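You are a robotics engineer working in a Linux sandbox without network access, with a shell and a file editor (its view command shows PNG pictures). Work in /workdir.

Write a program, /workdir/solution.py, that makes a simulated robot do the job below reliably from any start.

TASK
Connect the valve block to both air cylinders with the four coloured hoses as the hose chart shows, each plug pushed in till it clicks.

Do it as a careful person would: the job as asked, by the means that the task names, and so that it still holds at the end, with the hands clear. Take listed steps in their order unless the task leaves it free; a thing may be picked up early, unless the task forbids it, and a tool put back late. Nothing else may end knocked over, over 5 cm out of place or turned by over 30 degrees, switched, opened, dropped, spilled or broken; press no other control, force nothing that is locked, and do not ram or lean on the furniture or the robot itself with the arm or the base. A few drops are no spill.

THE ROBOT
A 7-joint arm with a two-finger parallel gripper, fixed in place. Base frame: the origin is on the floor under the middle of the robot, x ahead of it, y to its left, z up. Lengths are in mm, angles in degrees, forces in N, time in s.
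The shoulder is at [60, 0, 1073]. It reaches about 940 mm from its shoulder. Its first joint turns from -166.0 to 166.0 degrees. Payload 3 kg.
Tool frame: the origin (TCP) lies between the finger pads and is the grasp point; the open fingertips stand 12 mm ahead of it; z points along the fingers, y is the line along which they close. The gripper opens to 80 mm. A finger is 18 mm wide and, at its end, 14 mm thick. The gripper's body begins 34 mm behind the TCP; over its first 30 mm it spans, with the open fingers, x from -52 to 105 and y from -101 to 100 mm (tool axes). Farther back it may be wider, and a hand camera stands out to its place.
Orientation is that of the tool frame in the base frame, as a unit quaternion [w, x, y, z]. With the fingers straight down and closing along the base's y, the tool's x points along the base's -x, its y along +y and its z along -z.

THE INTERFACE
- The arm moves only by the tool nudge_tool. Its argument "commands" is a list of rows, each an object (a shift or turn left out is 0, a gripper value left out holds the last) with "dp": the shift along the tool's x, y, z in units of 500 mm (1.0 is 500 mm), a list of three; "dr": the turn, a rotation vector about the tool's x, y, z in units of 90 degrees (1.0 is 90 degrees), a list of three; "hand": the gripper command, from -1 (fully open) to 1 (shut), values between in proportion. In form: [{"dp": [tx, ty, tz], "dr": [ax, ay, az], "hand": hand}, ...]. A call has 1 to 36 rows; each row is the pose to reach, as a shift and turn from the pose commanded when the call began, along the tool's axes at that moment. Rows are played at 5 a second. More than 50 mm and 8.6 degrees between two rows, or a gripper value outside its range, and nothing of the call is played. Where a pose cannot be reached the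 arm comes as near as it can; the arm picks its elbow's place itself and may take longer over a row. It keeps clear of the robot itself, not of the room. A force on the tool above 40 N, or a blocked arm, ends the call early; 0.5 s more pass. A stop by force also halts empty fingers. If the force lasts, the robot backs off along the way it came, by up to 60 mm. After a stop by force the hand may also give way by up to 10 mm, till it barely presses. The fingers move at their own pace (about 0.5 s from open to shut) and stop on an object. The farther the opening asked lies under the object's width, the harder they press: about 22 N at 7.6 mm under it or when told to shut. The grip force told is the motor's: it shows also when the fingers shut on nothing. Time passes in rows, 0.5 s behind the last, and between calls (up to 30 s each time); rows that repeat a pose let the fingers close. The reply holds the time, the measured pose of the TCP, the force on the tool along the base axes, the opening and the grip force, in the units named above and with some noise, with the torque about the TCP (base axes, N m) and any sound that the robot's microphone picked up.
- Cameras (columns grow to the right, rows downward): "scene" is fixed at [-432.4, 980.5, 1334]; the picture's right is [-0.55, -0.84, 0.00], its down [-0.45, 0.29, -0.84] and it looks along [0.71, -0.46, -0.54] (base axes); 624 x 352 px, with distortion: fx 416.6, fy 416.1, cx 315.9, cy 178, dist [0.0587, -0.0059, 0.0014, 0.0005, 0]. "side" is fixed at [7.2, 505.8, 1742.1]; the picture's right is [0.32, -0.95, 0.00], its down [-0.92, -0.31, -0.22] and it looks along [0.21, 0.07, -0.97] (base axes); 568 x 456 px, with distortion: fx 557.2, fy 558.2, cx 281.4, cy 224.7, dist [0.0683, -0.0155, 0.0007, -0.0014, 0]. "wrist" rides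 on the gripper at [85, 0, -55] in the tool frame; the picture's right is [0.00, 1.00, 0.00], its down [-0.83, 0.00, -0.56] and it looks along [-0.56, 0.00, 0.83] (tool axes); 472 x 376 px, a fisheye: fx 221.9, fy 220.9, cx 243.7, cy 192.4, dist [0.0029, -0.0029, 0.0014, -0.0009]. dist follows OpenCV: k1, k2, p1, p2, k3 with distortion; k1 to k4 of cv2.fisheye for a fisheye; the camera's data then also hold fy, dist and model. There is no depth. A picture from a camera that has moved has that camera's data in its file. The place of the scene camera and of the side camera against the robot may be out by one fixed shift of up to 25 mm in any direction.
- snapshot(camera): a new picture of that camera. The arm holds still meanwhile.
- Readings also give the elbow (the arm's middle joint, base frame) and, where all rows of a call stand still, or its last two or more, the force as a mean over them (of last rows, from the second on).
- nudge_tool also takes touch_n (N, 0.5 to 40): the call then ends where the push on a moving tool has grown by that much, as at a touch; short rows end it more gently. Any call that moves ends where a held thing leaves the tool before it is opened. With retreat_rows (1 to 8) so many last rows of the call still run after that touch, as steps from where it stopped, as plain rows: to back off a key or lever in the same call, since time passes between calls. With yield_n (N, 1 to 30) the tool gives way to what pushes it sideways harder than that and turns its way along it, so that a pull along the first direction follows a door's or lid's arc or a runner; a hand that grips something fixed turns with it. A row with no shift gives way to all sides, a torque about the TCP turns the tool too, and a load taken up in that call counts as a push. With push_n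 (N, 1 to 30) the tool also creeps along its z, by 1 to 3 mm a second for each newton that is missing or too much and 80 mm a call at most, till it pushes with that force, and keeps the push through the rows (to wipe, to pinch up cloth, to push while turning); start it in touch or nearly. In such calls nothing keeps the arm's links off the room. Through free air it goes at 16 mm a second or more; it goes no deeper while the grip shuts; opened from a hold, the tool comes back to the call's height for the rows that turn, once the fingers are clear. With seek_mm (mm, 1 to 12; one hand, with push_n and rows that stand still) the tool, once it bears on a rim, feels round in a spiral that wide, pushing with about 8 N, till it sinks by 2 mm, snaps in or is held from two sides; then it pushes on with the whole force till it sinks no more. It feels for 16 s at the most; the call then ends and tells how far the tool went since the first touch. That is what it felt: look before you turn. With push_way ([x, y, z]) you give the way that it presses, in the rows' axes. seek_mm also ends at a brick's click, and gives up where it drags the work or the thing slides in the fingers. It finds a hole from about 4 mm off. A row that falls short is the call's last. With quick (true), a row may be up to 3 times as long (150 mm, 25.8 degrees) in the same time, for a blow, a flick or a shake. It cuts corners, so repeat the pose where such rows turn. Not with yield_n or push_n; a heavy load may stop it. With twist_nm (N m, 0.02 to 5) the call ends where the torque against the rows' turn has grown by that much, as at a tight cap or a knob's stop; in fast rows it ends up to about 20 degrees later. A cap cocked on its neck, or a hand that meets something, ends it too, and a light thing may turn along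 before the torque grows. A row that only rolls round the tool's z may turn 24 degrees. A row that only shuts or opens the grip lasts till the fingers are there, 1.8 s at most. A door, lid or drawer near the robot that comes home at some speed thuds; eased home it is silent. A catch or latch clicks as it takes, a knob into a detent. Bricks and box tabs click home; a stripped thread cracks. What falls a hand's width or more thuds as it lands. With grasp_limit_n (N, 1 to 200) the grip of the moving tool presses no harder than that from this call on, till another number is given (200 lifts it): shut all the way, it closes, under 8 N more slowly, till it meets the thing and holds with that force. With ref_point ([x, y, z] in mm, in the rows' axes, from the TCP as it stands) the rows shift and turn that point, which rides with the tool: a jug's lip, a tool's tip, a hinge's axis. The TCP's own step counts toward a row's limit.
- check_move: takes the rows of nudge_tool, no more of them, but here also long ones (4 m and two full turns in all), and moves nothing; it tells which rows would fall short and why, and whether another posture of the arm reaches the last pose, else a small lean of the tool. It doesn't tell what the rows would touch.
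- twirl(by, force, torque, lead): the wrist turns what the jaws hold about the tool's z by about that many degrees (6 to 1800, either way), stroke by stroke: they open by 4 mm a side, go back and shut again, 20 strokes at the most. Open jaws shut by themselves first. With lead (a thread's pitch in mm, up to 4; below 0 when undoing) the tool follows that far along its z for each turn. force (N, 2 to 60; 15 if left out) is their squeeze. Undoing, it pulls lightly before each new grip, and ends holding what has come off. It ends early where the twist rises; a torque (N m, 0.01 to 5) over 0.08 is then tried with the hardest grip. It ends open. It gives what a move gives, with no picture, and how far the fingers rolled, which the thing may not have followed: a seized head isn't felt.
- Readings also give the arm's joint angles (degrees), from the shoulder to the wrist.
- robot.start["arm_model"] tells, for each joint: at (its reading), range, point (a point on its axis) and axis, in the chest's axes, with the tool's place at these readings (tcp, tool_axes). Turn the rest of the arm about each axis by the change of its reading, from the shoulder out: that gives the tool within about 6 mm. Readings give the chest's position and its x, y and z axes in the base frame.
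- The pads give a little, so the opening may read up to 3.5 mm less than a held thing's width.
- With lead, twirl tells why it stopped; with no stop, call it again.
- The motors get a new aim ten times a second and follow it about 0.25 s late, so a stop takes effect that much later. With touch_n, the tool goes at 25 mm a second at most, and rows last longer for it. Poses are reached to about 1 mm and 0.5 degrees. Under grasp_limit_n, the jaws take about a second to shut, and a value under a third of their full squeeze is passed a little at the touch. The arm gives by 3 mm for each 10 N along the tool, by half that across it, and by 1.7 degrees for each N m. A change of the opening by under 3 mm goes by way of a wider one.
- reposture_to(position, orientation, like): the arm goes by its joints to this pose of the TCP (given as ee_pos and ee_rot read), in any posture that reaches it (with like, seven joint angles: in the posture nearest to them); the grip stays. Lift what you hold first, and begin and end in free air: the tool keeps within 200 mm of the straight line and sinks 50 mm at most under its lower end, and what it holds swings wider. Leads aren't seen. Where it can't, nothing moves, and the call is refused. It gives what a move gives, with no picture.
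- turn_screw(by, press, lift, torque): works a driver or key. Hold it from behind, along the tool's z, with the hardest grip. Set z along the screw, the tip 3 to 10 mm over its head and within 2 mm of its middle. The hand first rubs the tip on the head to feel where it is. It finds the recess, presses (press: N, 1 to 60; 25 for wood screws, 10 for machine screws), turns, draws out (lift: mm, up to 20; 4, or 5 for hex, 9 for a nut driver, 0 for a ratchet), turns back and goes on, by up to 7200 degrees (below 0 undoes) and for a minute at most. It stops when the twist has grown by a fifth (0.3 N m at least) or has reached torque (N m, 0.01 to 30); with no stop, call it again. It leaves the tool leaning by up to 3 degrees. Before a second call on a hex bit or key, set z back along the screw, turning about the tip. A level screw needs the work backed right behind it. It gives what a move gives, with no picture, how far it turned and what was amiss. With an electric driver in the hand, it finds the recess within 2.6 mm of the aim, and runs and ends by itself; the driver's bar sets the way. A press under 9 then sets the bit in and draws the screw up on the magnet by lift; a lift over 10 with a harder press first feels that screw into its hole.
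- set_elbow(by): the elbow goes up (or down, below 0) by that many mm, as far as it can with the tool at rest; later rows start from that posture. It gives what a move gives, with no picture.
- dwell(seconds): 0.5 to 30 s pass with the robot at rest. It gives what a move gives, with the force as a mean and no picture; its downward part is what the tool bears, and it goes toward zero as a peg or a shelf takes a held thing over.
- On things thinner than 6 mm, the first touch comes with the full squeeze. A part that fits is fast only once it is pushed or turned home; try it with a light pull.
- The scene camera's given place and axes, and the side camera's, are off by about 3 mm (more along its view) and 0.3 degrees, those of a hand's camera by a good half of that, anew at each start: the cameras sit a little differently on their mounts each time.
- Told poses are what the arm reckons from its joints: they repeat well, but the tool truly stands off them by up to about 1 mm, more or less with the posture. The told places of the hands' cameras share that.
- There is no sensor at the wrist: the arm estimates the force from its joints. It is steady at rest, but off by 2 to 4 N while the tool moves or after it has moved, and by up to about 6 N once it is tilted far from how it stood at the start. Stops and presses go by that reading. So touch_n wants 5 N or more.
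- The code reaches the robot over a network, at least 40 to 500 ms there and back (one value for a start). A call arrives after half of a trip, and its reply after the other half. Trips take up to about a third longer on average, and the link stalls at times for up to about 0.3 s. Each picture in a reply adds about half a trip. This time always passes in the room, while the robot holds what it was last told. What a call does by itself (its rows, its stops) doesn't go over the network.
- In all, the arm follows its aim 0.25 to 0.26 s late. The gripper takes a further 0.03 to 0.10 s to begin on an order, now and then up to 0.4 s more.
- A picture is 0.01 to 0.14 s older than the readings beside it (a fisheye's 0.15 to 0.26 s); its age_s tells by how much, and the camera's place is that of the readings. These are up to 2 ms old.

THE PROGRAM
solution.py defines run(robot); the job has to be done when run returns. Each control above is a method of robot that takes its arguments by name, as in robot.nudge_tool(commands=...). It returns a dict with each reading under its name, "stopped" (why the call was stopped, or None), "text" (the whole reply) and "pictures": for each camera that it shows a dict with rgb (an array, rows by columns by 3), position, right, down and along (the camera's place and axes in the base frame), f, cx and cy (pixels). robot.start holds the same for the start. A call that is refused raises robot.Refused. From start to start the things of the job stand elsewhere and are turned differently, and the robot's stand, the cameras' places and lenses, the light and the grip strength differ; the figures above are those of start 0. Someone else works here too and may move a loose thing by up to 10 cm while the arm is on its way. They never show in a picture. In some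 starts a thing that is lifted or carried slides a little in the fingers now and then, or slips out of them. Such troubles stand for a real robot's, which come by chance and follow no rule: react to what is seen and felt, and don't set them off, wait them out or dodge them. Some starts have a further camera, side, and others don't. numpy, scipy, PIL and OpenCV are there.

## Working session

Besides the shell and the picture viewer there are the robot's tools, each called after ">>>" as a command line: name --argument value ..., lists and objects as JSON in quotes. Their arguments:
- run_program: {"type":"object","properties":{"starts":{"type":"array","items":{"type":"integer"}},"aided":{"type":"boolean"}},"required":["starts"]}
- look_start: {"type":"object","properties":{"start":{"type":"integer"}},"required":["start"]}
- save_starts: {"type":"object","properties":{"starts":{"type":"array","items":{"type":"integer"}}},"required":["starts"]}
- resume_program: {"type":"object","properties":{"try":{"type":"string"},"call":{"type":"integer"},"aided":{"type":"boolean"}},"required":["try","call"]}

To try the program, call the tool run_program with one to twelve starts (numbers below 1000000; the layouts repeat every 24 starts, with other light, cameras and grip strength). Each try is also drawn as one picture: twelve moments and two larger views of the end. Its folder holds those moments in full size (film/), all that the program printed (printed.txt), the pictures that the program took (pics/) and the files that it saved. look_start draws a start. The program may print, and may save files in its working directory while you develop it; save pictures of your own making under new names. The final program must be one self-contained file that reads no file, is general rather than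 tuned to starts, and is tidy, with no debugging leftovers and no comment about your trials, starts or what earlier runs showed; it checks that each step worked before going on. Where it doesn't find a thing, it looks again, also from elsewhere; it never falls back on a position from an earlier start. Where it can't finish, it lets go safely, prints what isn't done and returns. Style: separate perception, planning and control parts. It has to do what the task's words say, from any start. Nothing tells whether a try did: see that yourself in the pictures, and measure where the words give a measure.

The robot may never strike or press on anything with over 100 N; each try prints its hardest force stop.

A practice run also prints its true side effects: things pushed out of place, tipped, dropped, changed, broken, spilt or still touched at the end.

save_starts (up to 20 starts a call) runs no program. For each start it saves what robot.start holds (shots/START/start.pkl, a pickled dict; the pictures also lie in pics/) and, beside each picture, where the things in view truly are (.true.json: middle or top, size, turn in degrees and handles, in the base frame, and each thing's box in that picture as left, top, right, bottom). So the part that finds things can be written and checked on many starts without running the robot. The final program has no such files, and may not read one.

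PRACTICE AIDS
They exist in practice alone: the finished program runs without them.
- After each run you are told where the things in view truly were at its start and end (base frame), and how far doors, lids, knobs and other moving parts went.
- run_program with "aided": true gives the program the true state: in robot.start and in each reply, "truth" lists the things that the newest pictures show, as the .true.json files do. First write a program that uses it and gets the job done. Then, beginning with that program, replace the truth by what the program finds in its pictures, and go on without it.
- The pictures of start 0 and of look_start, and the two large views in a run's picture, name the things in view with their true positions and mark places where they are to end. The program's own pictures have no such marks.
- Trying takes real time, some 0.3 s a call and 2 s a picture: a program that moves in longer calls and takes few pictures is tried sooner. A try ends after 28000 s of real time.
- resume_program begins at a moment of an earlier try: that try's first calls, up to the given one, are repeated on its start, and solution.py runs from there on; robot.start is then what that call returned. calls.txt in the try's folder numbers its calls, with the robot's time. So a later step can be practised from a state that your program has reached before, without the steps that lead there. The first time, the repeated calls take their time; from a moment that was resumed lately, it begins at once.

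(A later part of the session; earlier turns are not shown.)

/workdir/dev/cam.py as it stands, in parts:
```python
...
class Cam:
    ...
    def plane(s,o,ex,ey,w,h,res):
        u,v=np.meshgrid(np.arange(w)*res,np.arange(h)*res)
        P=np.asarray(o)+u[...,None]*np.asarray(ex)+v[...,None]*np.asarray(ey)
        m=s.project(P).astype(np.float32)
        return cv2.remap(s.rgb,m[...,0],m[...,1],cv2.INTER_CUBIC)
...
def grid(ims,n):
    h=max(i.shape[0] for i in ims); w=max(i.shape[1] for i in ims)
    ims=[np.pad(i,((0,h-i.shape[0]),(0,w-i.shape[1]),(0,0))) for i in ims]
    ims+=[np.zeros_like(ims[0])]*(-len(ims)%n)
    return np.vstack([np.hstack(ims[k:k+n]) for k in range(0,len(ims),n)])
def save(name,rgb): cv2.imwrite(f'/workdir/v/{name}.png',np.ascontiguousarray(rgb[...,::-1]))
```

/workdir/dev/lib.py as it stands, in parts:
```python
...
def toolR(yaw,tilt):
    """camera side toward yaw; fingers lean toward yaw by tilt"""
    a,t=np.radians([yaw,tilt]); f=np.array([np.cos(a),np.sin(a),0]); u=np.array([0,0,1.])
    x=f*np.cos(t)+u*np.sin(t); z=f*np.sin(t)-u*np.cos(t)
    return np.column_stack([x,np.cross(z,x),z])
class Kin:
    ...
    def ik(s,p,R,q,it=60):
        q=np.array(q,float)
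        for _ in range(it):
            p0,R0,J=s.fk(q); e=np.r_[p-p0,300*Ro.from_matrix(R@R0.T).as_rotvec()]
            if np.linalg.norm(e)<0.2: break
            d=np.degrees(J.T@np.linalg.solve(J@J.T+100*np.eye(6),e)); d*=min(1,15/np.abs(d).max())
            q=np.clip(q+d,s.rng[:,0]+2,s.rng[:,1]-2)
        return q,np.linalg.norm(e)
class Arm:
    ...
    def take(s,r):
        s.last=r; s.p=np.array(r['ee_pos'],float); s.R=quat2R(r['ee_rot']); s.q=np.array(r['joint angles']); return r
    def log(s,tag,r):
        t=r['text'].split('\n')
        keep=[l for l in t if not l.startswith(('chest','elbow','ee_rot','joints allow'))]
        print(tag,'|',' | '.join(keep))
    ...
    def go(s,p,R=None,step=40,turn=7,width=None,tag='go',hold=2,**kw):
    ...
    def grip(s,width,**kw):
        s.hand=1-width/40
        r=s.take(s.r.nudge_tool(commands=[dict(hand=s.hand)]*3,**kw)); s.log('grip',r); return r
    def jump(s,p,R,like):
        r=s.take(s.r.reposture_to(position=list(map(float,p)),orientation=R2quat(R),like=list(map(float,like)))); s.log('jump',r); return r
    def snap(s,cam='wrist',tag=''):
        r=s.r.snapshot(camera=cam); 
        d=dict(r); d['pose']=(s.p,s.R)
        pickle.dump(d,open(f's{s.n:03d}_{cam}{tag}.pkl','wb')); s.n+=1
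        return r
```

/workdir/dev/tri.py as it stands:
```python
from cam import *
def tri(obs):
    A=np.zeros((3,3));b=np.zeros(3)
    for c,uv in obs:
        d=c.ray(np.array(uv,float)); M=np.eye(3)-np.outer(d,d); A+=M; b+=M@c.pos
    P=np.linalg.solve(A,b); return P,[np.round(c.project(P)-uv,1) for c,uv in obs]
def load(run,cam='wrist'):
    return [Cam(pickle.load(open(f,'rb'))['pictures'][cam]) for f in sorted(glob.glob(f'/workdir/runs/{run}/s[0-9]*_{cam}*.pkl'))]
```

View /workdir/v/a.png

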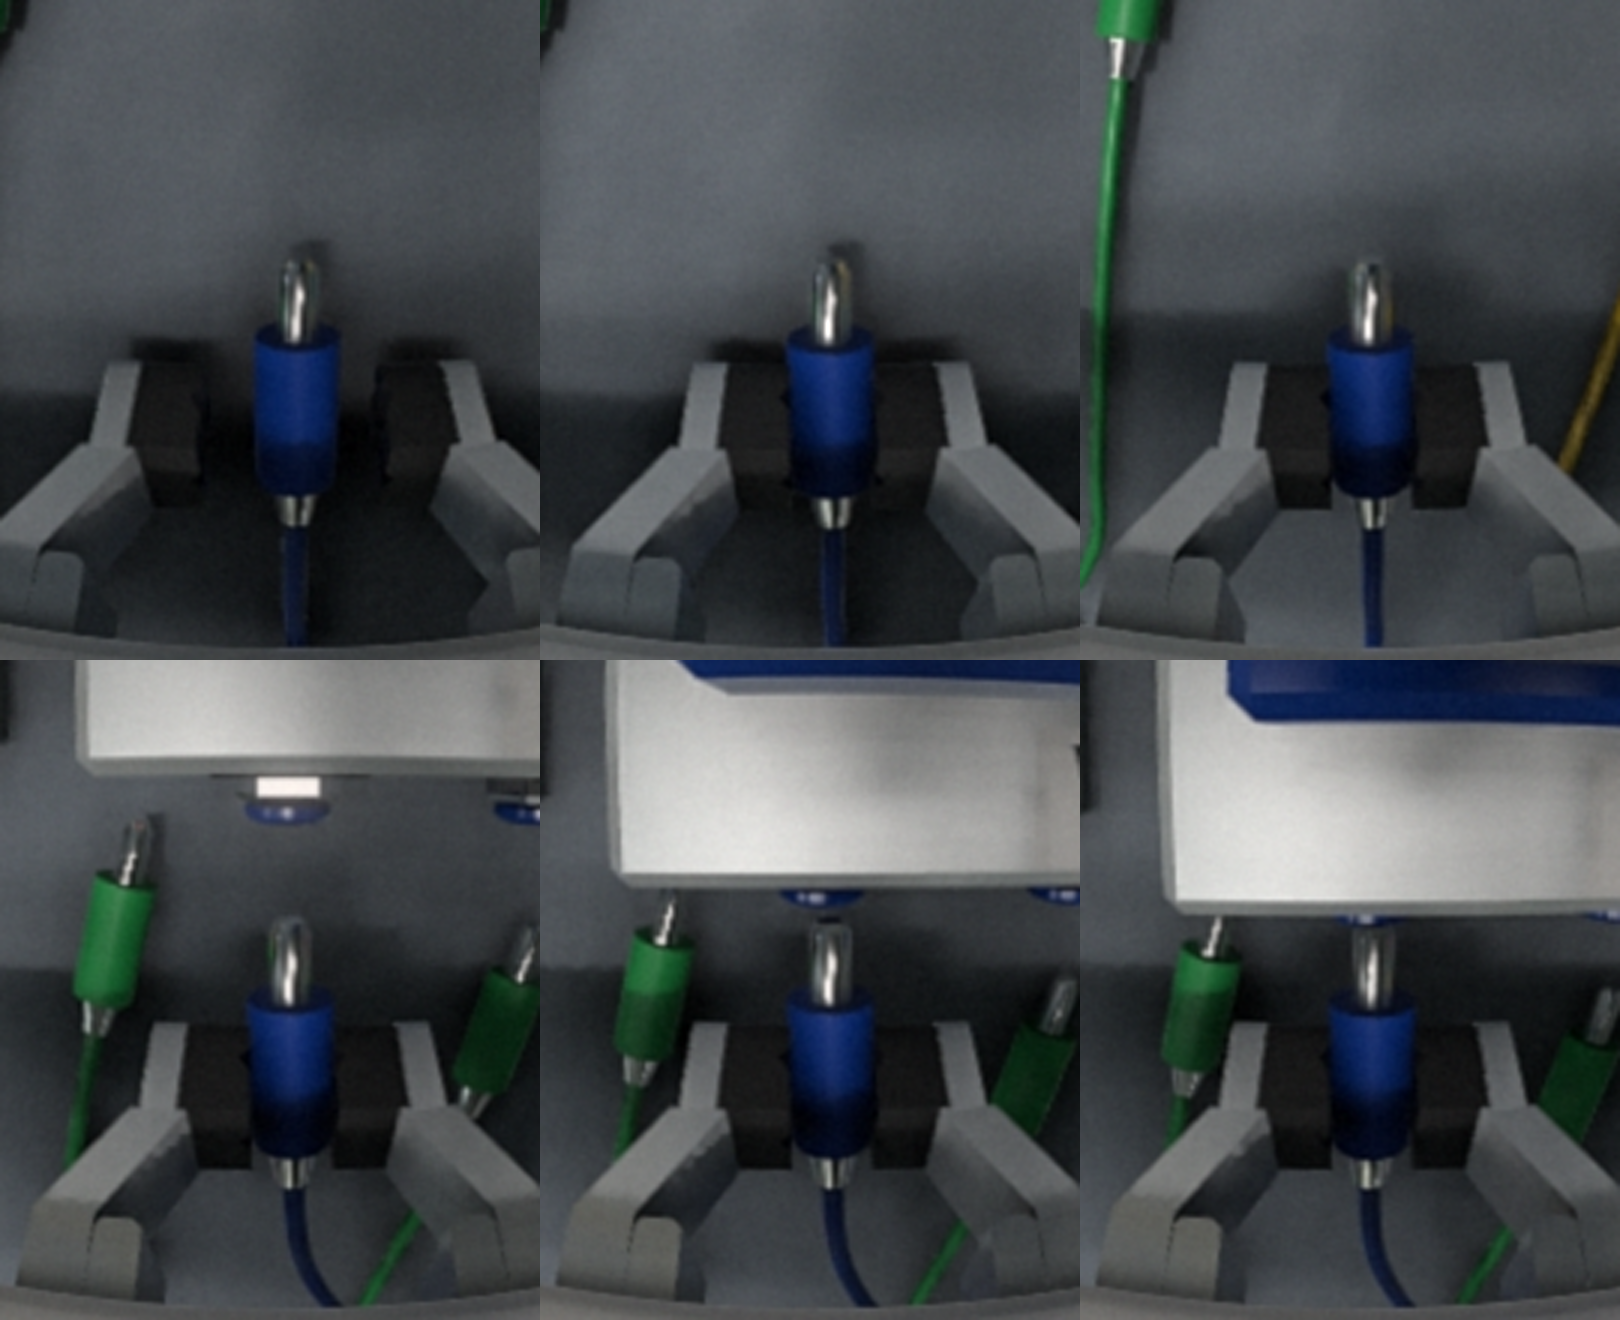

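View /workdir/v/b.png

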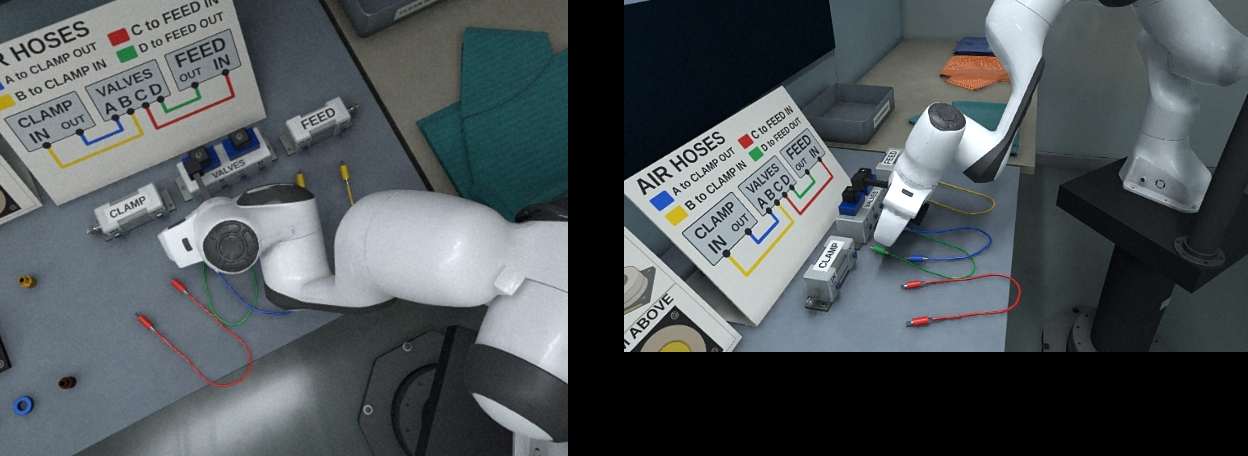

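```bash
cd /workdir; tail -6 runs/004_start0/calls.txt; cat > solution.py <<'E'
import sys; sys.path.insert(0,'/workdir/dev')
from lib import *
u=np.array([0,0,1.])
def vec(a): return np.array([np.cos(np.radians(a)),np.sin(np.radians(a)),0])
def plugs(r,col): return [(t['centre'],t['yaw'],t['tilt']) for t in r['truth'] if t['name']==col+' plug']
def run(robot):
    a=Arm(robot); a.hand=1; t0=time.time(); T=25
    c=np.array([272,690,740.]); f=vec(45); l=vec(135)
    r=a.take(robot.nudge_tool(commands=[dict(hand=1)]*5,push_n=20,seek_mm=4,push_way=(a.R.T@f).tolist())); a.log('seek',r); print(r.keys())
    r=a.snap(); print(plugs(r,'blue'))
    a.go(a.p-3*f,step=1,touch_n=6,tag='pull'); r=a.snap(); print(plugs(r,'blue'))
    a.grip(24); r=a.snap(); print(plugs(r,'blue'))
    a.go(a.p+60*u-30*f); r=a.snap(); print(plugs(r,'blue'))
    a.go(a.p+100*u-60*f); r=a.snap(); print(plugs(r,'blue'))
    print(time.time()-t0)
E
```

```text
24 25.8 s snapshot
25 27.0 s nudge_tool
26 27.1 s snapshot
27 29.5 s nudge_tool
28 29.6 s snapshot
29 31.2 s dwell
```

>>> resume_program --try "runs/004_start0" --call 29 --aided true

```text
start 0: the program ran to its end; ended at 42 s after 10 calls; force stops 0; side effects: none; picture: runs/005_start0/film.png
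truly, at the start (base frame, mm): red air hose middle [-13.0, 614.0, 743.0]; red plug middle [-8.0, 738.0, 746.0], turned -22.0 degrees; red plug middle [70.0, 706.0, 746.0], turned -22.0 degrees; green air hose middle [110.0, 623.0, 743.0]; green plug middle [190.0, 716.0, 746.0], turned -60.0 degrees; green plug middle [232.0, 644.0, 746.0], turned -59.0 degrees; blue air hose middle [89.0, 520.0, 744.0]; blue plug middle [135.0, 643.0, 746.0], turned -37.0 degrees; blue plug middle [207.0, 561.0, 746.0], turned -50.0 degrees; yellow air hose middle [246.0, 464.0, 743.0]; yellow plug middle [325.0, 559.0, 746.0], turned -60.0 degrees; yellow plug middle [367.0, 487.0, 746.0], turned -60.0 degrees
truly, at the end (base frame, mm): red air hose middle [-13.0, 614.0, 743.0]; red plug middle [-8.0, 738.0, 746.0], turned -22.0 degrees; red plug middle [70.0, 706.0, 746.0], turned -22.0 degrees; green air hose middle [110.0, 623.0, 743.0]; green plug middle [190.0, 716.0, 747.0], turned -60.0 degrees; green plug middle [232.0, 643.0, 747.0], turned -59.0 degrees; blue air hose middle [132.0, 569.0, 745.0]; blue plug middle [127.0, 666.0, 747.0], turned -35.0 degrees; blue plug middle [203.0, 688.0, 747.0], turned -17.0 degrees; yellow air hose middle [246.0, 464.0, 743.0]; yellow plug middle [325.0, 559.0, 746.0], turned -60.0 degrees; yellow plug middle [367.0, 487.0, 746.0], turned -60.0 degrees; hose chart middle [351.0, 880.0, 873.0], turned -47.0 degrees; worn collet middle [-142.0, 820.0, 759.0], turned -45.0 degrees; new collet middle [-7.0, 955.0, 759.0], turned -45.0 degrees
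seek | time: 35.6 | ee_pos: [222.6, 694.9, 792.0] | force: [-2.0, -1.9, 2.5] | mean force: [-6.01, -6.27, 2.74] | wrist_torque: [-0.22, -0.31, -0.09] | grip_width: 12.1 | grip_force: 21.6 | joint angles: [72.6, 46.2, 3.9, 97.9, -47.1, 21.1, -107.5] | the tool went since the first touch: [7.2, 4.1, 3.5] | stopped in row 5: it sank and bears again, or is held from two sides; the commanded pose is now the measured one
dict_keys(['stopped', 'text', 'time', 'ee_pos', 'ee_rot', 'force', 'mean force', 'wrist_torque', 'grip_width', 'grip_force', 'joint angles', 'elbow', "joints allow a turn about the tool's z of", 'the tool went since the first touch', 'chest position', 'chest axes', 'stopped in row 5', 'truth', 'pictures'])
[([126.0, 665.0, 747.0], -35.0, 90), ([225.0, 697.0, 784.0], -46.0, 92)]
pull | time: 37.6 | ee_pos: [220.8, 693.5, 792.1] | force: [-1.6, 0.7, 1.9] | mean force: [-1.28, 0.99, 1.89] | wrist_torque: [-0.16, -0.29, -0.17] | grip_width: 12.1 | grip_force: 21.9 | joint angles: [72.7, 46.0, 3.8, 98.3, -47.2, 20.9, -107.2]
[([126.0, 665.0, 747.0], -35.0, 90), ([223.0, 696.0, 784.0], -45.0, 92)]
grip | time: 39.1 | ee_pos: [220.8, 693.5, 792.1] | force: [-1.5, 1.0, 2.7] | mean force: [-1.44, 1.13, 2.55] | wrist_torque: [-0.24, -0.27, -0.23] | grip_width: 24.2 | grip_force: 0.0 | joint angles: [72.7, 46.0, 3.8, 98.3, -47.2, 20.9, -107.2]
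[([127.0, 666.0, 747.0], -35.0, 90), ([203.0, 688.0, 747.0], -17.0, 88)]
go | time: 40.6 | ee_pos: [199.3, 672.0, 851.4] | force: [-0.1, 0.7, 1.8] | mean force: [-0.55, 0.21, 1.61] | wrist_torque: [-0.27, -0.16, -0.02] | grip_width: 24.2 | grip_force: 0.0 | joint angles: [71.9, 35.4, 6.4, 107.1, -46.3, 23.5, -107.3]
[([127.0, 666.0, 747.0], -35.0, 90), ([203.0, 688.0, 747.0], -17.0, 88)]
go | time: 42.3 | ee_pos: [157.4, 629.9, 951.4] | force: [0.0, 1.4, 2.0] | mean force: [-0.58, 0.55, 1.8] | wrist_torque: [-0.29, -0.05, -0.09] | grip_width: 24.2 | grip_force: 0.1 | joint angles: [69.6, 18.0, 13.0, 118.9, -40.1, 29.8, -110.4]
[([127.0, 666.0, 747.0], -35.0, 90), ([203.0, 688.0, 747.0], -17.0, 88)]
17.997432231903076
```

```bash
cd /workdir; cat > solution.py <<'E'
import sys; sys.path.insert(0,'/workdir/dev')
from lib import *
u=np.array([0,0,1.])
def vec(a): return np.array([np.cos(np.radians(a)),np.sin(np.radians(a)),0])
def run(robot):
    a=Arm(robot); t0=time.time(); T=25
    c=np.array([272,690,740.]); f=vec(45); l=vec(135)
    R=toolR(225,0); p=c-150*f+200*u
    a.go(p,R,hold=3); a.snap()
    for s in (0,-170):
        a.go(c-70*f+s*l+100*u,R,hold=3); a.snap()
        a.go(c-70*f+s*l+32*u,toolR(225,-10),hold=3); a.snap()
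        a.go(c-35*f+(s+20)*l+58*u,toolR(225,-15),hold=3); a.snap()
        a.go(c-70*f+s*l+100*u,R,hold=0)
    a.go(c-200*f+250*u,R,hold=0)
    R=toolR(45,T); p=c-150*f+200*u
    q,e=a.kin.ik(p,R,[70,10,0,100,0,60,-160])
    a.jump(p,R,q)
    for ff,s,h in ((-150,0,60),(-110,-16,60),(-80,40,49),(-60,40,49),(-48,40,49),(-110,170,60),(-110,-200,60)):
        a.go(c+ff*f+s*l+h*u,R,hold=3); a.snap()
    print(time.time()-t0)
E
```

```text
(no output)
```

>>> run_program --starts '[0]' --aided true

```text
start 0: the program ran to its end; ended at 39 s after 32 calls; force stops 0; side effects: none; picture: runs/006_start0/film.png
truly, at the start (base frame, mm): red air hose middle [-13.0, 614.0, 743.0]; red plug middle [-8.0, 738.0, 746.0], turned -22.0 degrees; red plug middle [70.0, 706.0, 746.0], turned -22.0 degrees; green air hose middle [110.0, 623.0, 743.0]; green plug middle [190.0, 716.0, 746.0], turned -60.0 degrees; green plug middle [232.0, 644.0, 746.0], turned -59.0 degrees; blue air hose middle [89.0, 520.0, 744.0]; blue plug middle [135.0, 643.0, 746.0], turned -37.0 degrees; blue plug middle [207.0, 561.0, 746.0], turned -50.0 degrees; yellow air hose middle [246.0, 464.0, 743.0]; yellow plug middle [325.0, 559.0, 746.0], turned -60.0 degrees; yellow plug middle [367.0, 487.0, 746.0], turned -60.0 degrees
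truly, at the end (base frame, mm): red air hose middle [-13.0, 614.0, 743.0]; red plug middle [-8.0, 738.0, 746.0], turned -22.0 degrees; red plug middle [70.0, 706.0, 746.0], turned -22.0 degrees; green air hose middle [110.0, 623.0, 743.0]; green plug middle [190.0, 716.0, 746.0], turned -60.0 degrees; green plug middle [232.0, 644.0, 746.0], turned -59.0 degrees; blue air hose middle [89.0, 520.0, 744.0]; blue plug middle [135.0, 643.0, 746.0], turned -37.0 degrees; blue plug middle [207.0, 561.0, 746.0], turned -50.0 degrees; yellow air hose middle [246.0, 464.0, 743.0]; yellow plug middle [325.0, 559.0, 746.0], turned -60.0 degrees; yellow plug middle [367.0, 487.0, 746.0], turned -60.0 degrees; teal work shirt middle [572.0, 181.0, 749.0], its own corners (two of the hem, then the upper outer ends) [[507.0, 388.0, 742.0], [498.0, 376.0, 752.0], [682.0, 345.0, 745.0], [703.0, 348.0, 749.0]], the middle of its top edge [361.0, 186.0, 761.0], 31% lying open; hose chart middle [351.0, 880.0, 873.0], turned -47.0 degrees
6, 1.1] | wrist_torque: [-0.23, -0.32, -0.11] | grip_width: 80.0 | grip_force: 0.2 | joint angles: [45.6, 36.9, 14.4, 115.5, -41.3, 17.5, 49.8]
go | time: 16.7 | ee_pos: [342.5, 520.2, 840.3] | force: [-0.6, 0.5, 0.6] | wrist_torque: [-0.19, -0.25, -0.22] | grip_width: 80.0 | grip_force: 0.1 | joint angles: [32.8, 31.1, 28.8, 117.2, -24.1, 37.4, 32.5]
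go | time: 19.4 | ee_pos: [131.5, 548.5, 990.2] | force: [-0.8, 1.8, 1.1] | wrist_torque: [-0.35, -0.26, -0.29] | grip_width: 80.0 | grip_force: 0.1 | joint angles: [39.7, 8.7, 43.8, 123.1, -7.6, 51.0, 42.9]
jump | time: 24.6 | ee_pos: [165.1, 583.7, 940.9] | force: [-1.0, 0.3, 1.6] | wrist_torque: [-0.28, -0.25, -0.11] | grip_width: 80.0 | grip_force: 0.0 | joint angles: [78.6, 12.2, 0.9, 129.3, -39.9, 22.2, -110.3]
go | time: 26.6 | ee_pos: [166.8, 583.7, 799.1] | force: [-0.6, 1.4, 2.8] | mean force: [-0.81, 1.22, 2.57] | wrist_torque: [-0.26, -0.02, -0.1] | grip_width: 80.0 | grip_force: 0.1 | joint angles: [88.2, 32.1, -12.2, 123.2, -59.6, 8.4, -87.8]
go | time: 28.3 | ee_pos: [206.1, 600.7, 800.2] | force: [0.0, 1.0, 2.9] | mean force: [-0.6, 1.13, 2.47] | wrist_torque: [-0.42, 0.11, -0.2] | grip_width: 80.0 | grip_force: 0.1 | joint angles: [81.5, 34.2, -8.6, 119.2, -56.0, 9.0, -95.6]
go | time: 30.0 | ee_pos: [186.4, 661.4, 788.5] | force: [0.2, 1.0, 2.7] | mean force: [-0.35, 1.32, 2.08] | wrist_torque: [-0.33, -0.18, -0.09] | grip_width: 80.0 | grip_force: 0.0 | joint angles: [79.8, 41.5, -2.4, 107.2, -50.1, 15.5, -100.0]
go | time: 31.5 | ee_pos: [201.2, 676.0, 788.9] | force: [-0.6, -0.9, 2.3] | mean force: [-0.51, 0.24, 1.82] | wrist_torque: [-0.25, -0.31, -0.13] | grip_width: 80.0 | grip_force: 0.0 | joint angles: [77.4, 43.5, -0.7, 103.6, -48.3, 16.9, -103.4]
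go | time: 33.0 | ee_pos: [209.7, 684.7, 789.6] | force: [-1.8, 0.4, 1.4] | mean force: [-1.15, 0.83, 1.7] | wrist_torque: [-0.34, -0.49, -0.17] | grip_width: 80.0 | grip_force: 0.1 | joint angles: [76.1, 44.7, 0.3, 101.3, -47.3, 17.8, -105.3]
go | time: 35.1 | ee_pos: [74.3, 731.7, 799.8] | force: [-1.1, 0.5, 0.6] | mean force: [-1.04, 0.53, 0.92] | wrist_torque: [-0.13, -0.27, -0.09] | grip_width: 80.0 | grip_force: 0.0 | joint angles: [87.4, 48.0, 2.7, 92.2, -43.7, 28.0, -99.5]
go | time: 38.4 | ee_pos: [335.1, 470.3, 801.0] | force: [0.1, 2.1, 3.4] | mean force: [-0.11, 1.05, 2.55] | wrist_torque: [-0.5, -0.01, -0.42] | grip_width: 80.0 | grip_force: 0.1 | joint angles: [82.1, 32.6, -31.7, 129.4, -75.7, -11.4, -88.9]
42.68040108680725
```

```bash
cd /workdir/dev; python3 - <<'E'
from tri import *
C=load('006_start0'); print(len(C))
ims=[cv2.resize(C[k].rgb[:260],None,fx=2,fy=2,interpolation=cv2.INTER_CUBIC) for k in (2,3,6,8)]
save('a',grid(ims,2))
E
```

```text
14
```

View /workdir/v/a.png

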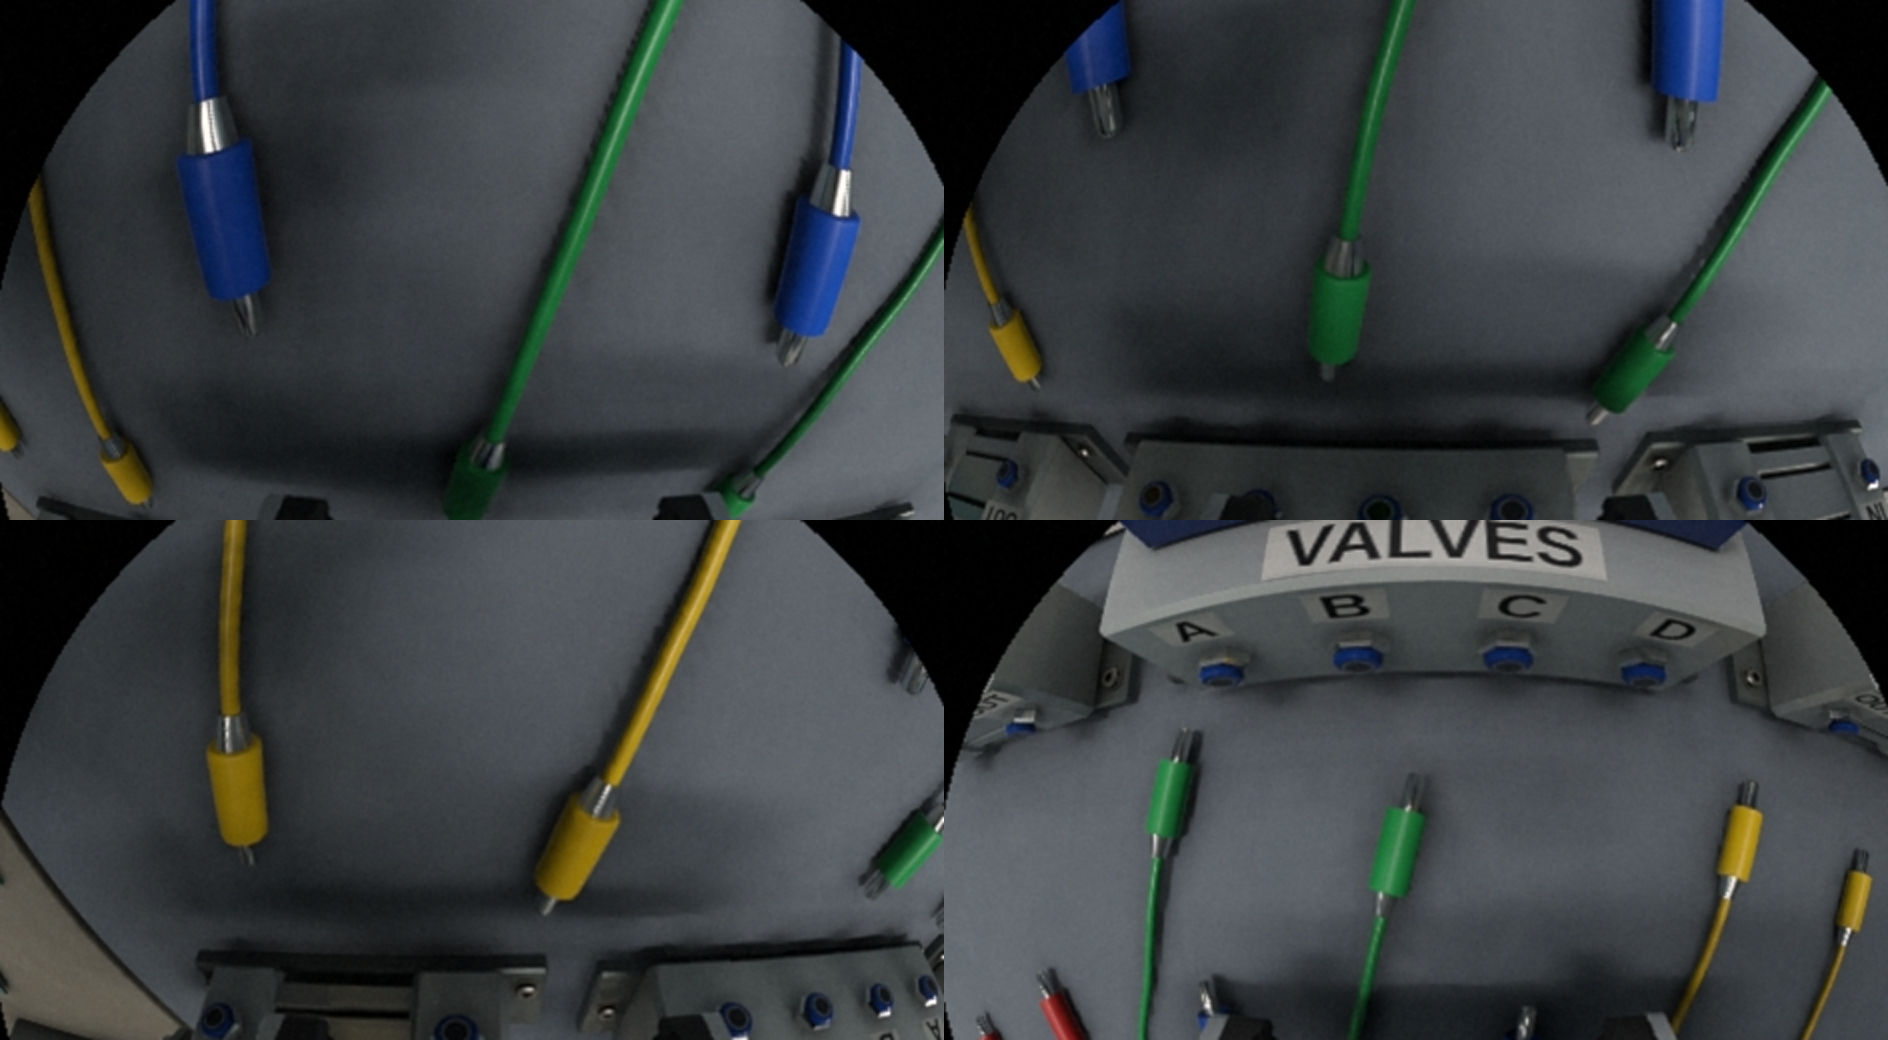

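```bash
cd /workdir/dev; python3 - <<'E'
from tri import *
C=load('006_start0'); D=load('004_start0')
c=np.array([272,690,740.]); f=np.array([.7071,.7071,0]); l=np.array([-.7071,.7071,0]); u=np.array([0,0,1.])
b=[]
for cam in (C[1],C[2],C[3],C[7],C[8],D[1]):
    im=cam.plane(c-12*f+60*l+58*u,-l,-u,1200,256,1/8)
    im=np.clip(im*2.0,0,255).astype(np.uint8)
    for x in range(0,1200,80): cv2.line(im,(x,0),(x,12),(255,255,0)); cv2.putText(im,str(60-x//8),(x-8,24),0,.4,(255,255,0))
    im[18*8,::4]=255;im[23*8,::8]=255
    print((cam.pos-c)@np.array([f,l,u]).T)
    b.append(im)
save('a',np.vstack(b))
E
```

```text
[-155.63271   -0.91923  154.7    ]
[-163.69365    0.77781   72.1    ]
[-130.95492   19.7988    88.     ]
[-95.95347  -1.06065 144.7    ]
[-56.07303 -16.33401 145.7    ]
[-1.0507506e+02 -1.4142000e-01  1.9140000e+02]
```

View /workdir/v/a.png

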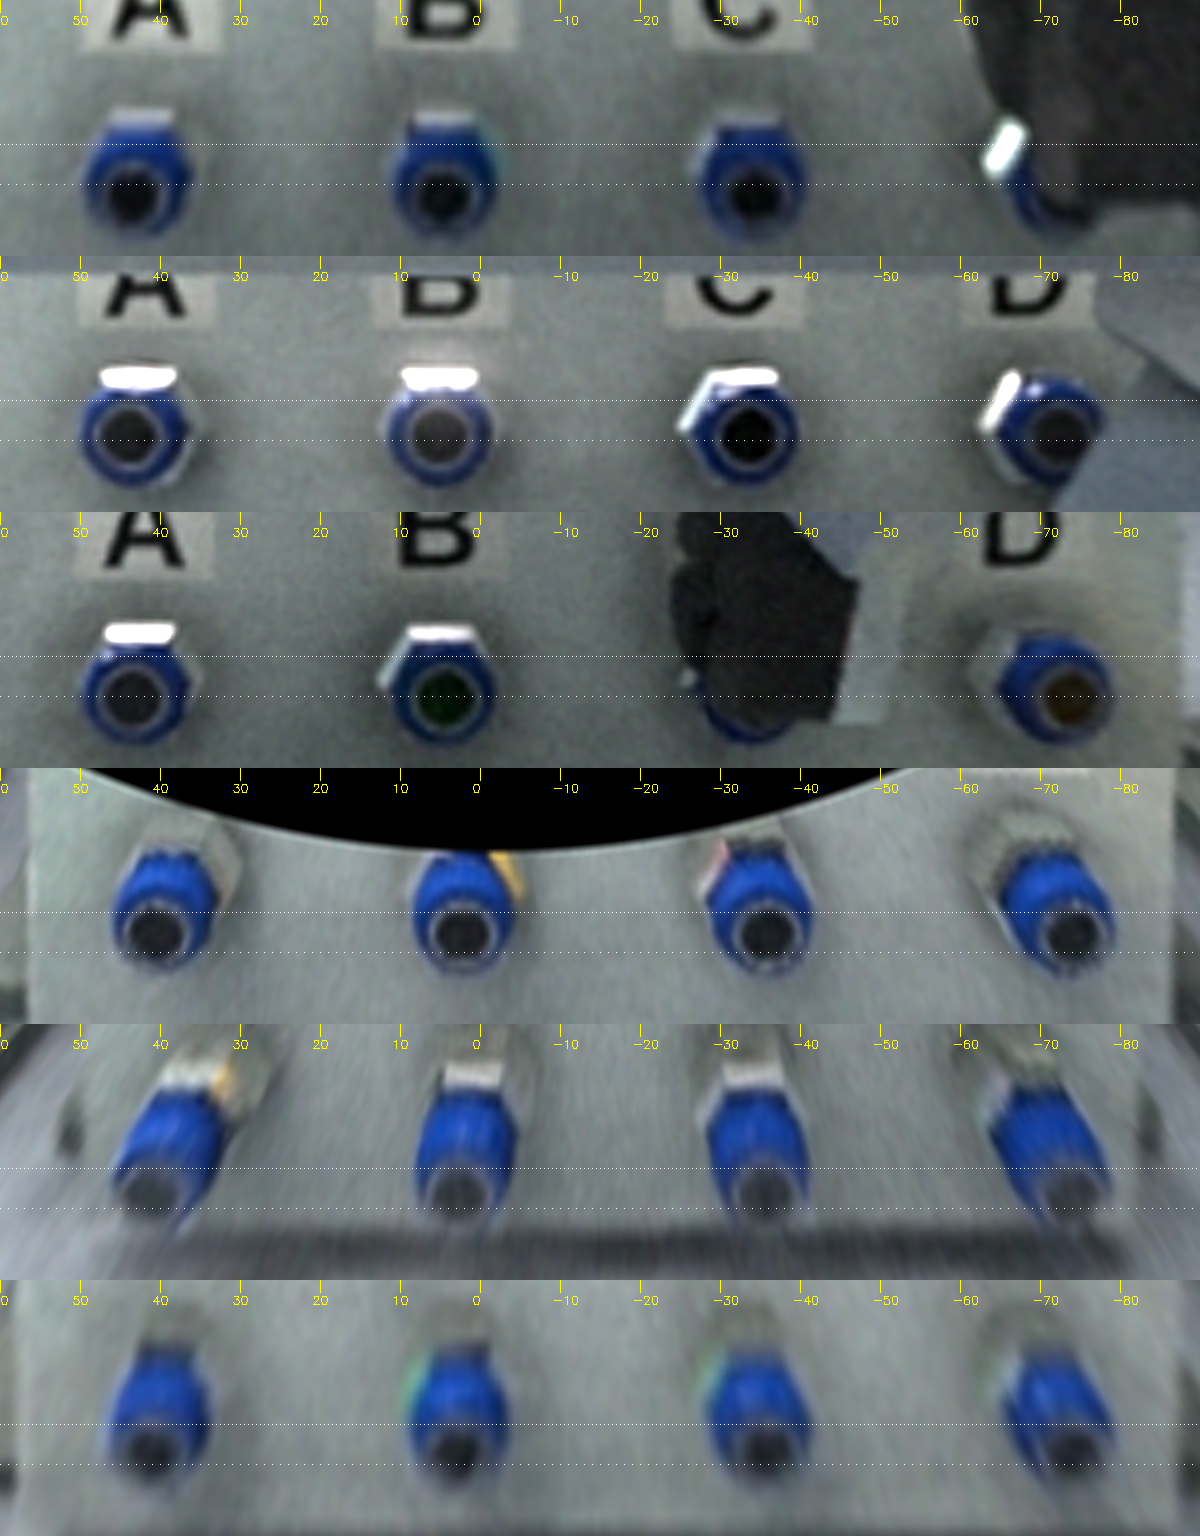

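```bash
cd /workdir; cat > solution.py <<'E'
import sys; sys.path.insert(0,'/workdir/dev')
from lib import *
u=np.array([0,0,1.])
def vec(a): return np.array([np.cos(np.radians(a)),np.sin(np.radians(a)),0])
def plugs(r,col): return [(t['centre'],t['yaw'],t['tilt'],t['foot_top_z']) for t in r['truth'] if t['name']==col+' plug']
def run(robot):
    a=Arm(robot); a.hand=1; t0=time.time(); T=25
    c=np.array([272,690,740.]); f=vec(45); l=vec(135)
    port=c-12*f+42*l+36*u
    R=toolR(45,T); off=-27.5*f+8.7*u
    a.go(port+off-4*f,R,step=20); r=a.snap(); print(plugs(r,'blue'))
    print((a.p-c)@np.array([f,l,u]).T)
    r=a.go(port+off+16*f,step=1.5,touch_n=25,hold=0,tag='push'); print(r.keys()); r=a.snap(); print(plugs(r,'blue'))
    print((a.p-c)@np.array([f,l,u]).T)
    a.go(a.p-3*f,step=1,touch_n=6,tag='pull'); r=a.snap(); print(plugs(r,'blue'))
    print((a.p-c)@np.array([f,l,u]).T)
    a.grip(24); r=a.snap(); print(plugs(r,'blue'))
    a.go(a.p+60*u-30*f); r=a.snap(); print(plugs(r,'blue'))
    a.go(a.p+100*u-60*f); r=a.snap(); print(plugs(r,'blue'))
    print(time.time()-t0)
E
```

```text
(no output)
```

>>> resume_program --try "runs/004_start0" --call 24 --aided true

```text
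start 0: the program ran to its end; ended at 38 s after 12 calls; force stops 0; side effects: none; picture: runs/007_start0/film.png
truly, at the start (base frame, mm): red air hose middle [-13.0, 614.0, 743.0]; red plug middle [-8.0, 738.0, 746.0], turned -22.0 degrees; red plug middle [70.0, 706.0, 746.0], turned -22.0 degrees; green air hose middle [110.0, 623.0, 743.0]; green plug middle [190.0, 716.0, 746.0], turned -60.0 degrees; green plug middle [232.0, 644.0, 746.0], turned -59.0 degrees; blue air hose middle [89.0, 520.0, 744.0]; blue plug middle [135.0, 643.0, 746.0], turned -37.0 degrees; blue plug middle [207.0, 561.0, 746.0], turned -50.0 degrees; yellow air hose middle [246.0, 464.0, 743.0]; yellow plug middle [325.0, 559.0, 746.0], turned -60.0 degrees; yellow plug middle [367.0, 487.0, 746.0], turned -60.0 degrees
truly, at the end (base frame, mm): red air hose middle [-13.0, 614.0, 743.0]; red plug middle [-8.0, 738.0, 746.0], turned -22.0 degrees; red plug middle [70.0, 706.0, 746.0], turned -22.0 degrees; green air hose middle [110.0, 623.0, 743.0]; green plug middle [190.0, 716.0, 747.0], turned -60.0 degrees; green plug middle [232.0, 644.0, 747.0], turned -59.0 degrees; blue air hose middle [135.0, 584.0, 752.0]; blue plug middle [126.0, 665.0, 747.0], turned -35.0 degrees; blue plug middle [225.0, 702.0, 776.0], turned -45.0 degrees; yellow air hose middle [246.0, 464.0, 743.0]; yellow plug middle [325.0, 559.0, 746.0], turned -60.0 degrees; yellow plug middle [367.0, 487.0, 746.0], turned -60.0 degrees; hose chart middle [351.0, 880.0, 873.0], turned -47.0 degrees; worn collet middle [-142.0, 820.0, 759.0], turned -45.0 degrees; new collet middle [-7.0, 955.0, 759.0], turned -45.0 degrees
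go | time: 27.0 | ee_pos: [211.3, 689.0, 784.4] | force: [-0.3, 1.1, 1.1] | mean force: [-0.22, 0.74, 1.61] | wrist_torque: [-0.16, 0.15, -0.17] | grip_width: 12.1 | grip_force: 22.5 | joint angles: [74.9, 45.9, 1.6, 99.9, -48.9, 18.2, -104.4]
[([126.0, 665.0, 747.0], -35.0, 90, [740.0, 753.0]), ([214.0, 692.0, 776.0], -44.0, 91, [769.0, 784.0])]
[-43.6284884   42.21427484  44.4       ]
push | time: 30.5 | ee_pos: [222.6, 699.6, 784.2] | force: [-7.2, -12.5, 3.8] | wrist_torque: [-0.22, -0.1, -0.14] | grip_width: 12.1 | grip_force: 21.4 | joint angles: [72.9, 47.8, 3.5, 96.5, -47.0, 20.3, -107.7] | heard: snap
dict_keys(['stopped', 'text', 'time', 'ee_pos', 'ee_rot', 'force', 'wrist_torque', 'grip_width', 'grip_force', 'joint angles', 'elbow', "joints allow a turn about the tool's z of", 'chest position', 'chest axes', 'heard', 'truth', 'pictures'])
[([126.0, 665.0, 747.0], -35.0, 90, [740.0, 753.0]), ([225.0, 702.0, 776.0], -45.0, 90, [769.0, 783.0])]
[-28.14284989  41.71930009  44.2       ]
pull | time: 32.4 | ee_pos: [222.6, 699.5, 784.2] | force: [-2.1, -5.8, 2.5] | mean force: [-2.1, -5.87, 2.29] | wrist_torque: [-0.2, -0.16, -0.1] | grip_width: 12.1 | grip_force: 21.7 | joint angles: [73.0, 47.7, 3.3, 96.6, -47.2, 20.0, -107.4]
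[([126.0, 665.0, 747.0], -35.0, 90, [740.0, 753.0]), ([225.0, 702.0, 776.0], -45.0, 90, [769.0, 783.0])]
[-28.21356057  41.64858941  44.2       ]
grip | time: 34.3 | ee_pos: [222.6, 699.5, 784.2] | force: [-0.7, -1.0, 2.9] | mean force: [-0.68, -1.12, 3.03] | wrist_torque: [-0.11, -0.3, -0.13] | grip_width: 24.2 | grip_force: 0.0 | joint angles: [73.0, 47.7, 3.3, 96.6, -47.2, 20.0, -107.4]
[([126.0, 665.0, 747.0], -35.0, 90, [740.0, 753.0]), ([225.0, 702.0, 776.0], -45.0, 90, [769.0, 783.0])]
go | time: 35.8 | ee_pos: [202.8, 679.2, 844.5] | force: [-0.5, 1.3, 0.9] | mean force: [-0.82, 0.69, 1.59] | wrist_torque: [-0.23, -0.13, -0.17] | grip_width: 24.2 | grip_force: 0.0 | joint angles: [72.3, 37.1, 5.7, 105.5, -46.7, 22.3, -107.2]
[([126.0, 665.0, 747.0], -35.0, 90, [740.0, 753.0]), ([225.0, 702.0, 776.0], -45.0, 90, [769.0, 783.0])]
go | time: 37.5 | ee_pos: [160.2, 636.6, 944.8] | force: [-2.2, 0.9, 2.8] | mean force: [-1.38, 0.74, 2.28] | wrist_torque: [-0.16, -0.34, -0.31] | grip_width: 24.2 | grip_force: 0.1 | joint angles: [70.1, 19.5, 12.0, 117.9, -41.2, 28.4, -109.8]
[([126.0, 665.0, 747.0], -35.0, 90, [740.0, 753.0]), ([225.0, 702.0, 776.0], -45.0, 90, [769.0, 783.0])]
22.252506017684937
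```

```bash
cd /workdir; cat > solution.py <<'E'
import sys; sys.path.insert(0,'/workdir/dev')
from lib import *
u=np.array([0,0,1.])
def vec(a): return np.array([np.cos(np.radians(a)),np.sin(np.radians(a)),0])
c=np.array([272,690,740.]); f=vec(45); l=vec(135); B=np.array([f,l,u])
def plugs(r,col): return [((B@(t['centre']-c)).round().tolist(),t['yaw']+45,t['tilt']) for t in r['truth'] if t['name']==col+' plug']
def run(robot):
    a=Arm(robot); t0=time.time(); T=25; a.log=lambda *x:None
    R=toolR(45,T); p=c-150*f+200*u
    q,e=a.kin.ik(p,R,[70,10,0,100,0,60,-160])
    a.jump(p,R,q)
    P=np.array([325,559,746.5]); d=vec(30); R=toolR(30,T)
    g=P-4.5*d+8.7*u
    a.go(g+40*u,R,width=26); a.go(g); a.grip(0)
    def look():
        r=a.snap('scene'); print(plugs(r,'yellow'),a.last['force'],a.last['grip_width'])
    look()
    a.go(g+100*u,step=20); look()
    a.go(g+200*u-40*f,step=20); look()
    a.go(g+300*u-80*f,step=20); look()
    a.go(g+400*u-80*f,step=20); look()
    a.go(g+480*u-80*f,step=20); look(); a.snap()
    a.go(c+480*u-150*f+200*l,toolR(45,T),step=20); look()
    a.go(c+380*u-150*f+200*l,step=20); look()
    a.go(c+280*u-220*f+170*l,step=20); look()
    a.go(c+180*u-280*f+130*l,step=20); look()
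    a.go(c+100*u-200*f+60*l,step=20); look()
    a.go(c+45*u-60*f+4*l,step=20); look(); a.snap()
    print(time.time()-t0)
E
```

```text
(no output)
```

>>> run_program --starts '[0]' --aided true

```text
start 0: the program ran to its end; ended at 39 s after 29 calls; force stops 1, the hardest at 40 N; side effects: ah yellow hose a is still touched; picture: runs/008_start0/film.png
truly, at the start (base frame, mm): red air hose middle [-13.0, 614.0, 743.0]; red plug middle [-8.0, 738.0, 746.0], turned -22.0 degrees; red plug middle [70.0, 706.0, 746.0], turned -22.0 degrees; green air hose middle [110.0, 623.0, 743.0]; green plug middle [190.0, 716.0, 746.0], turned -60.0 degrees; green plug middle [232.0, 644.0, 746.0], turned -59.0 degrees; blue air hose middle [89.0, 520.0, 744.0]; blue plug middle [135.0, 643.0, 746.0], turned -37.0 degrees; blue plug middle [207.0, 561.0, 746.0], turned -50.0 degrees; yellow air hose middle [246.0, 464.0, 743.0]; yellow plug middle [325.0, 559.0, 746.0], turned -60.0 degrees; yellow plug middle [367.0, 487.0, 746.0], turned -60.0 degrees
truly, at the end (base frame, mm): red air hose middle [-13.0, 614.0, 743.0]; red plug middle [-8.0, 738.0, 747.0], turned -21.0 degrees; red plug middle [70.0, 706.0, 746.0], turned -22.0 degrees; green air hose middle [110.0, 623.0, 743.0]; green plug middle [190.0, 716.0, 746.0], turned -60.0 degrees; green plug middle [232.0, 644.0, 746.0], turned -59.0 degrees; blue air hose middle [89.0, 520.0, 744.0]; blue plug middle [135.0, 643.0, 746.0], turned -37.0 degrees; blue plug middle [207.0, 561.0, 746.0], turned -50.0 degrees; yellow air hose middle [67.0, 588.0, 763.0]; yellow plug middle [230.0, 653.0, 777.0], turned -45.0 degrees; yellow plug middle [-54.0, 687.0, 747.0], turned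 -159.0 degrees; hose chart middle [351.0, 880.0, 873.0], turned -47.0 degrees; new collet middle [-7.0, 955.0, 759.0], turned -45.0 degrees; worn collet middle [-142.0, 820.0, 759.0], turned -45.0 degrees
[([-56.0, -131.0, 7.0], -16.0, 90), ([-76.0, -211.0, 6.0], -15.0, 90)] [-0.8, 1.3, 1.3] 12.1
[([-56.0, -129.0, 107.0], -16.0, 91), ([-77.0, -214.0, 6.0], -15.0, 90)] [-0.7, 1.2, 1.5] 12.1
[([-95.0, -131.0, 207.0], -16.0, 91), ([-79.0, -221.0, 7.0], -27.0, 90)] [0.6, 1.1, 0.9] 12.1
[([-135.0, -129.0, 307.0], -16.0, 91), ([-89.0, -218.0, 10.0], 187.0, 69)] [-0.6, -0.2, 0.9] 12.1
[([-136.0, -130.0, 407.0], -16.0, 91), ([-199.0, -115.0, 23.0], 171.0, 11)] [-0.6, 2.1, 1.2] 12.1
[([-136.0, -130.0, 487.0], -16.0, 91), ([-255.0, -80.0, 107.0], 160.0, 6)] [1.3, 0.1, 0.8] 12.1
[([-146.0, 199.0, 471.0], 0.0, 90), ([-127.0, 158.0, 90.0], 187.0, 19)] [-1.3, 0.3, 2.6] 12.1
[([-146.0, 201.0, 372.0], 0.0, 90), ([-210.0, 223.0, 20.0], 211.0, 31)] [0.2, 0.9, 3.2] 12.1
[([-216.0, 170.0, 272.0], 0.0, 90), ([-217.0, 217.0, 10.0], -102.0, 70)] [-0.9, 0.4, 2.1] 12.1
[([-276.0, 130.0, 171.0], 0.0, 90), ([-219.0, 219.0, 7.0], 34.0, 90)] [-1.9, 0.6, 1.9] 12.1
[([-196.0, 60.0, 92.0], 0.0, 90), ([-218.0, 218.0, 7.0], 181.0, 90)] [-1.0, 0.8, 1.2] 12.1
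[([-56.0, 4.0, 37.0], 0.0, 90), ([-233.0, 228.0, 7.0], -114.0, 90)] [-0.5, 1.4, 2.6] 12.1
73.78350901603699
```

```bash
cd /workdir/dev; cat ../runs/008_start0/calls.txt | awk '{printf "%s;",$0}'; python3 - <<'E'
from tri import *
C=load('008_start0','scene'); print(len(C))
save('a',grid([c.rgb[:,130:600] for c in C],4))
E
```

```text
1 5.6 s reposture_to;2 7.8 s nudge_tool;3 9.1 s nudge_tool;4 10.5 s nudge_tool;5 10.6 s snapshot;6 12.8 s nudge_tool;7 12.8 s snapshot;8 15.1 s nudge_tool;9 15.1 s snapshot;10 17.4 s nudge_tool;11 17.4 s snapshot;12 19.6 s nudge_tool;13 19.7 s snapshot;14 21.5 s nudge_tool;15 21.6 s snapshot;16 21.7 s snapshot;17 26.1 s nudge_tool;18 26.2 s snapshot;19 28.2 s nudge_tool;20 28.3 s snapshot;21 30.7 s nudge_tool;22 30.8 s snapshot;23 33.2 s nudge_tool;24 33.3 s snapshot;25 35.7 s nudge_tool;26 35.8 s snapshot;27 38.6 s nudge_tool;28 38.7 s snapshot;29 38.8 s snapshot;12
```

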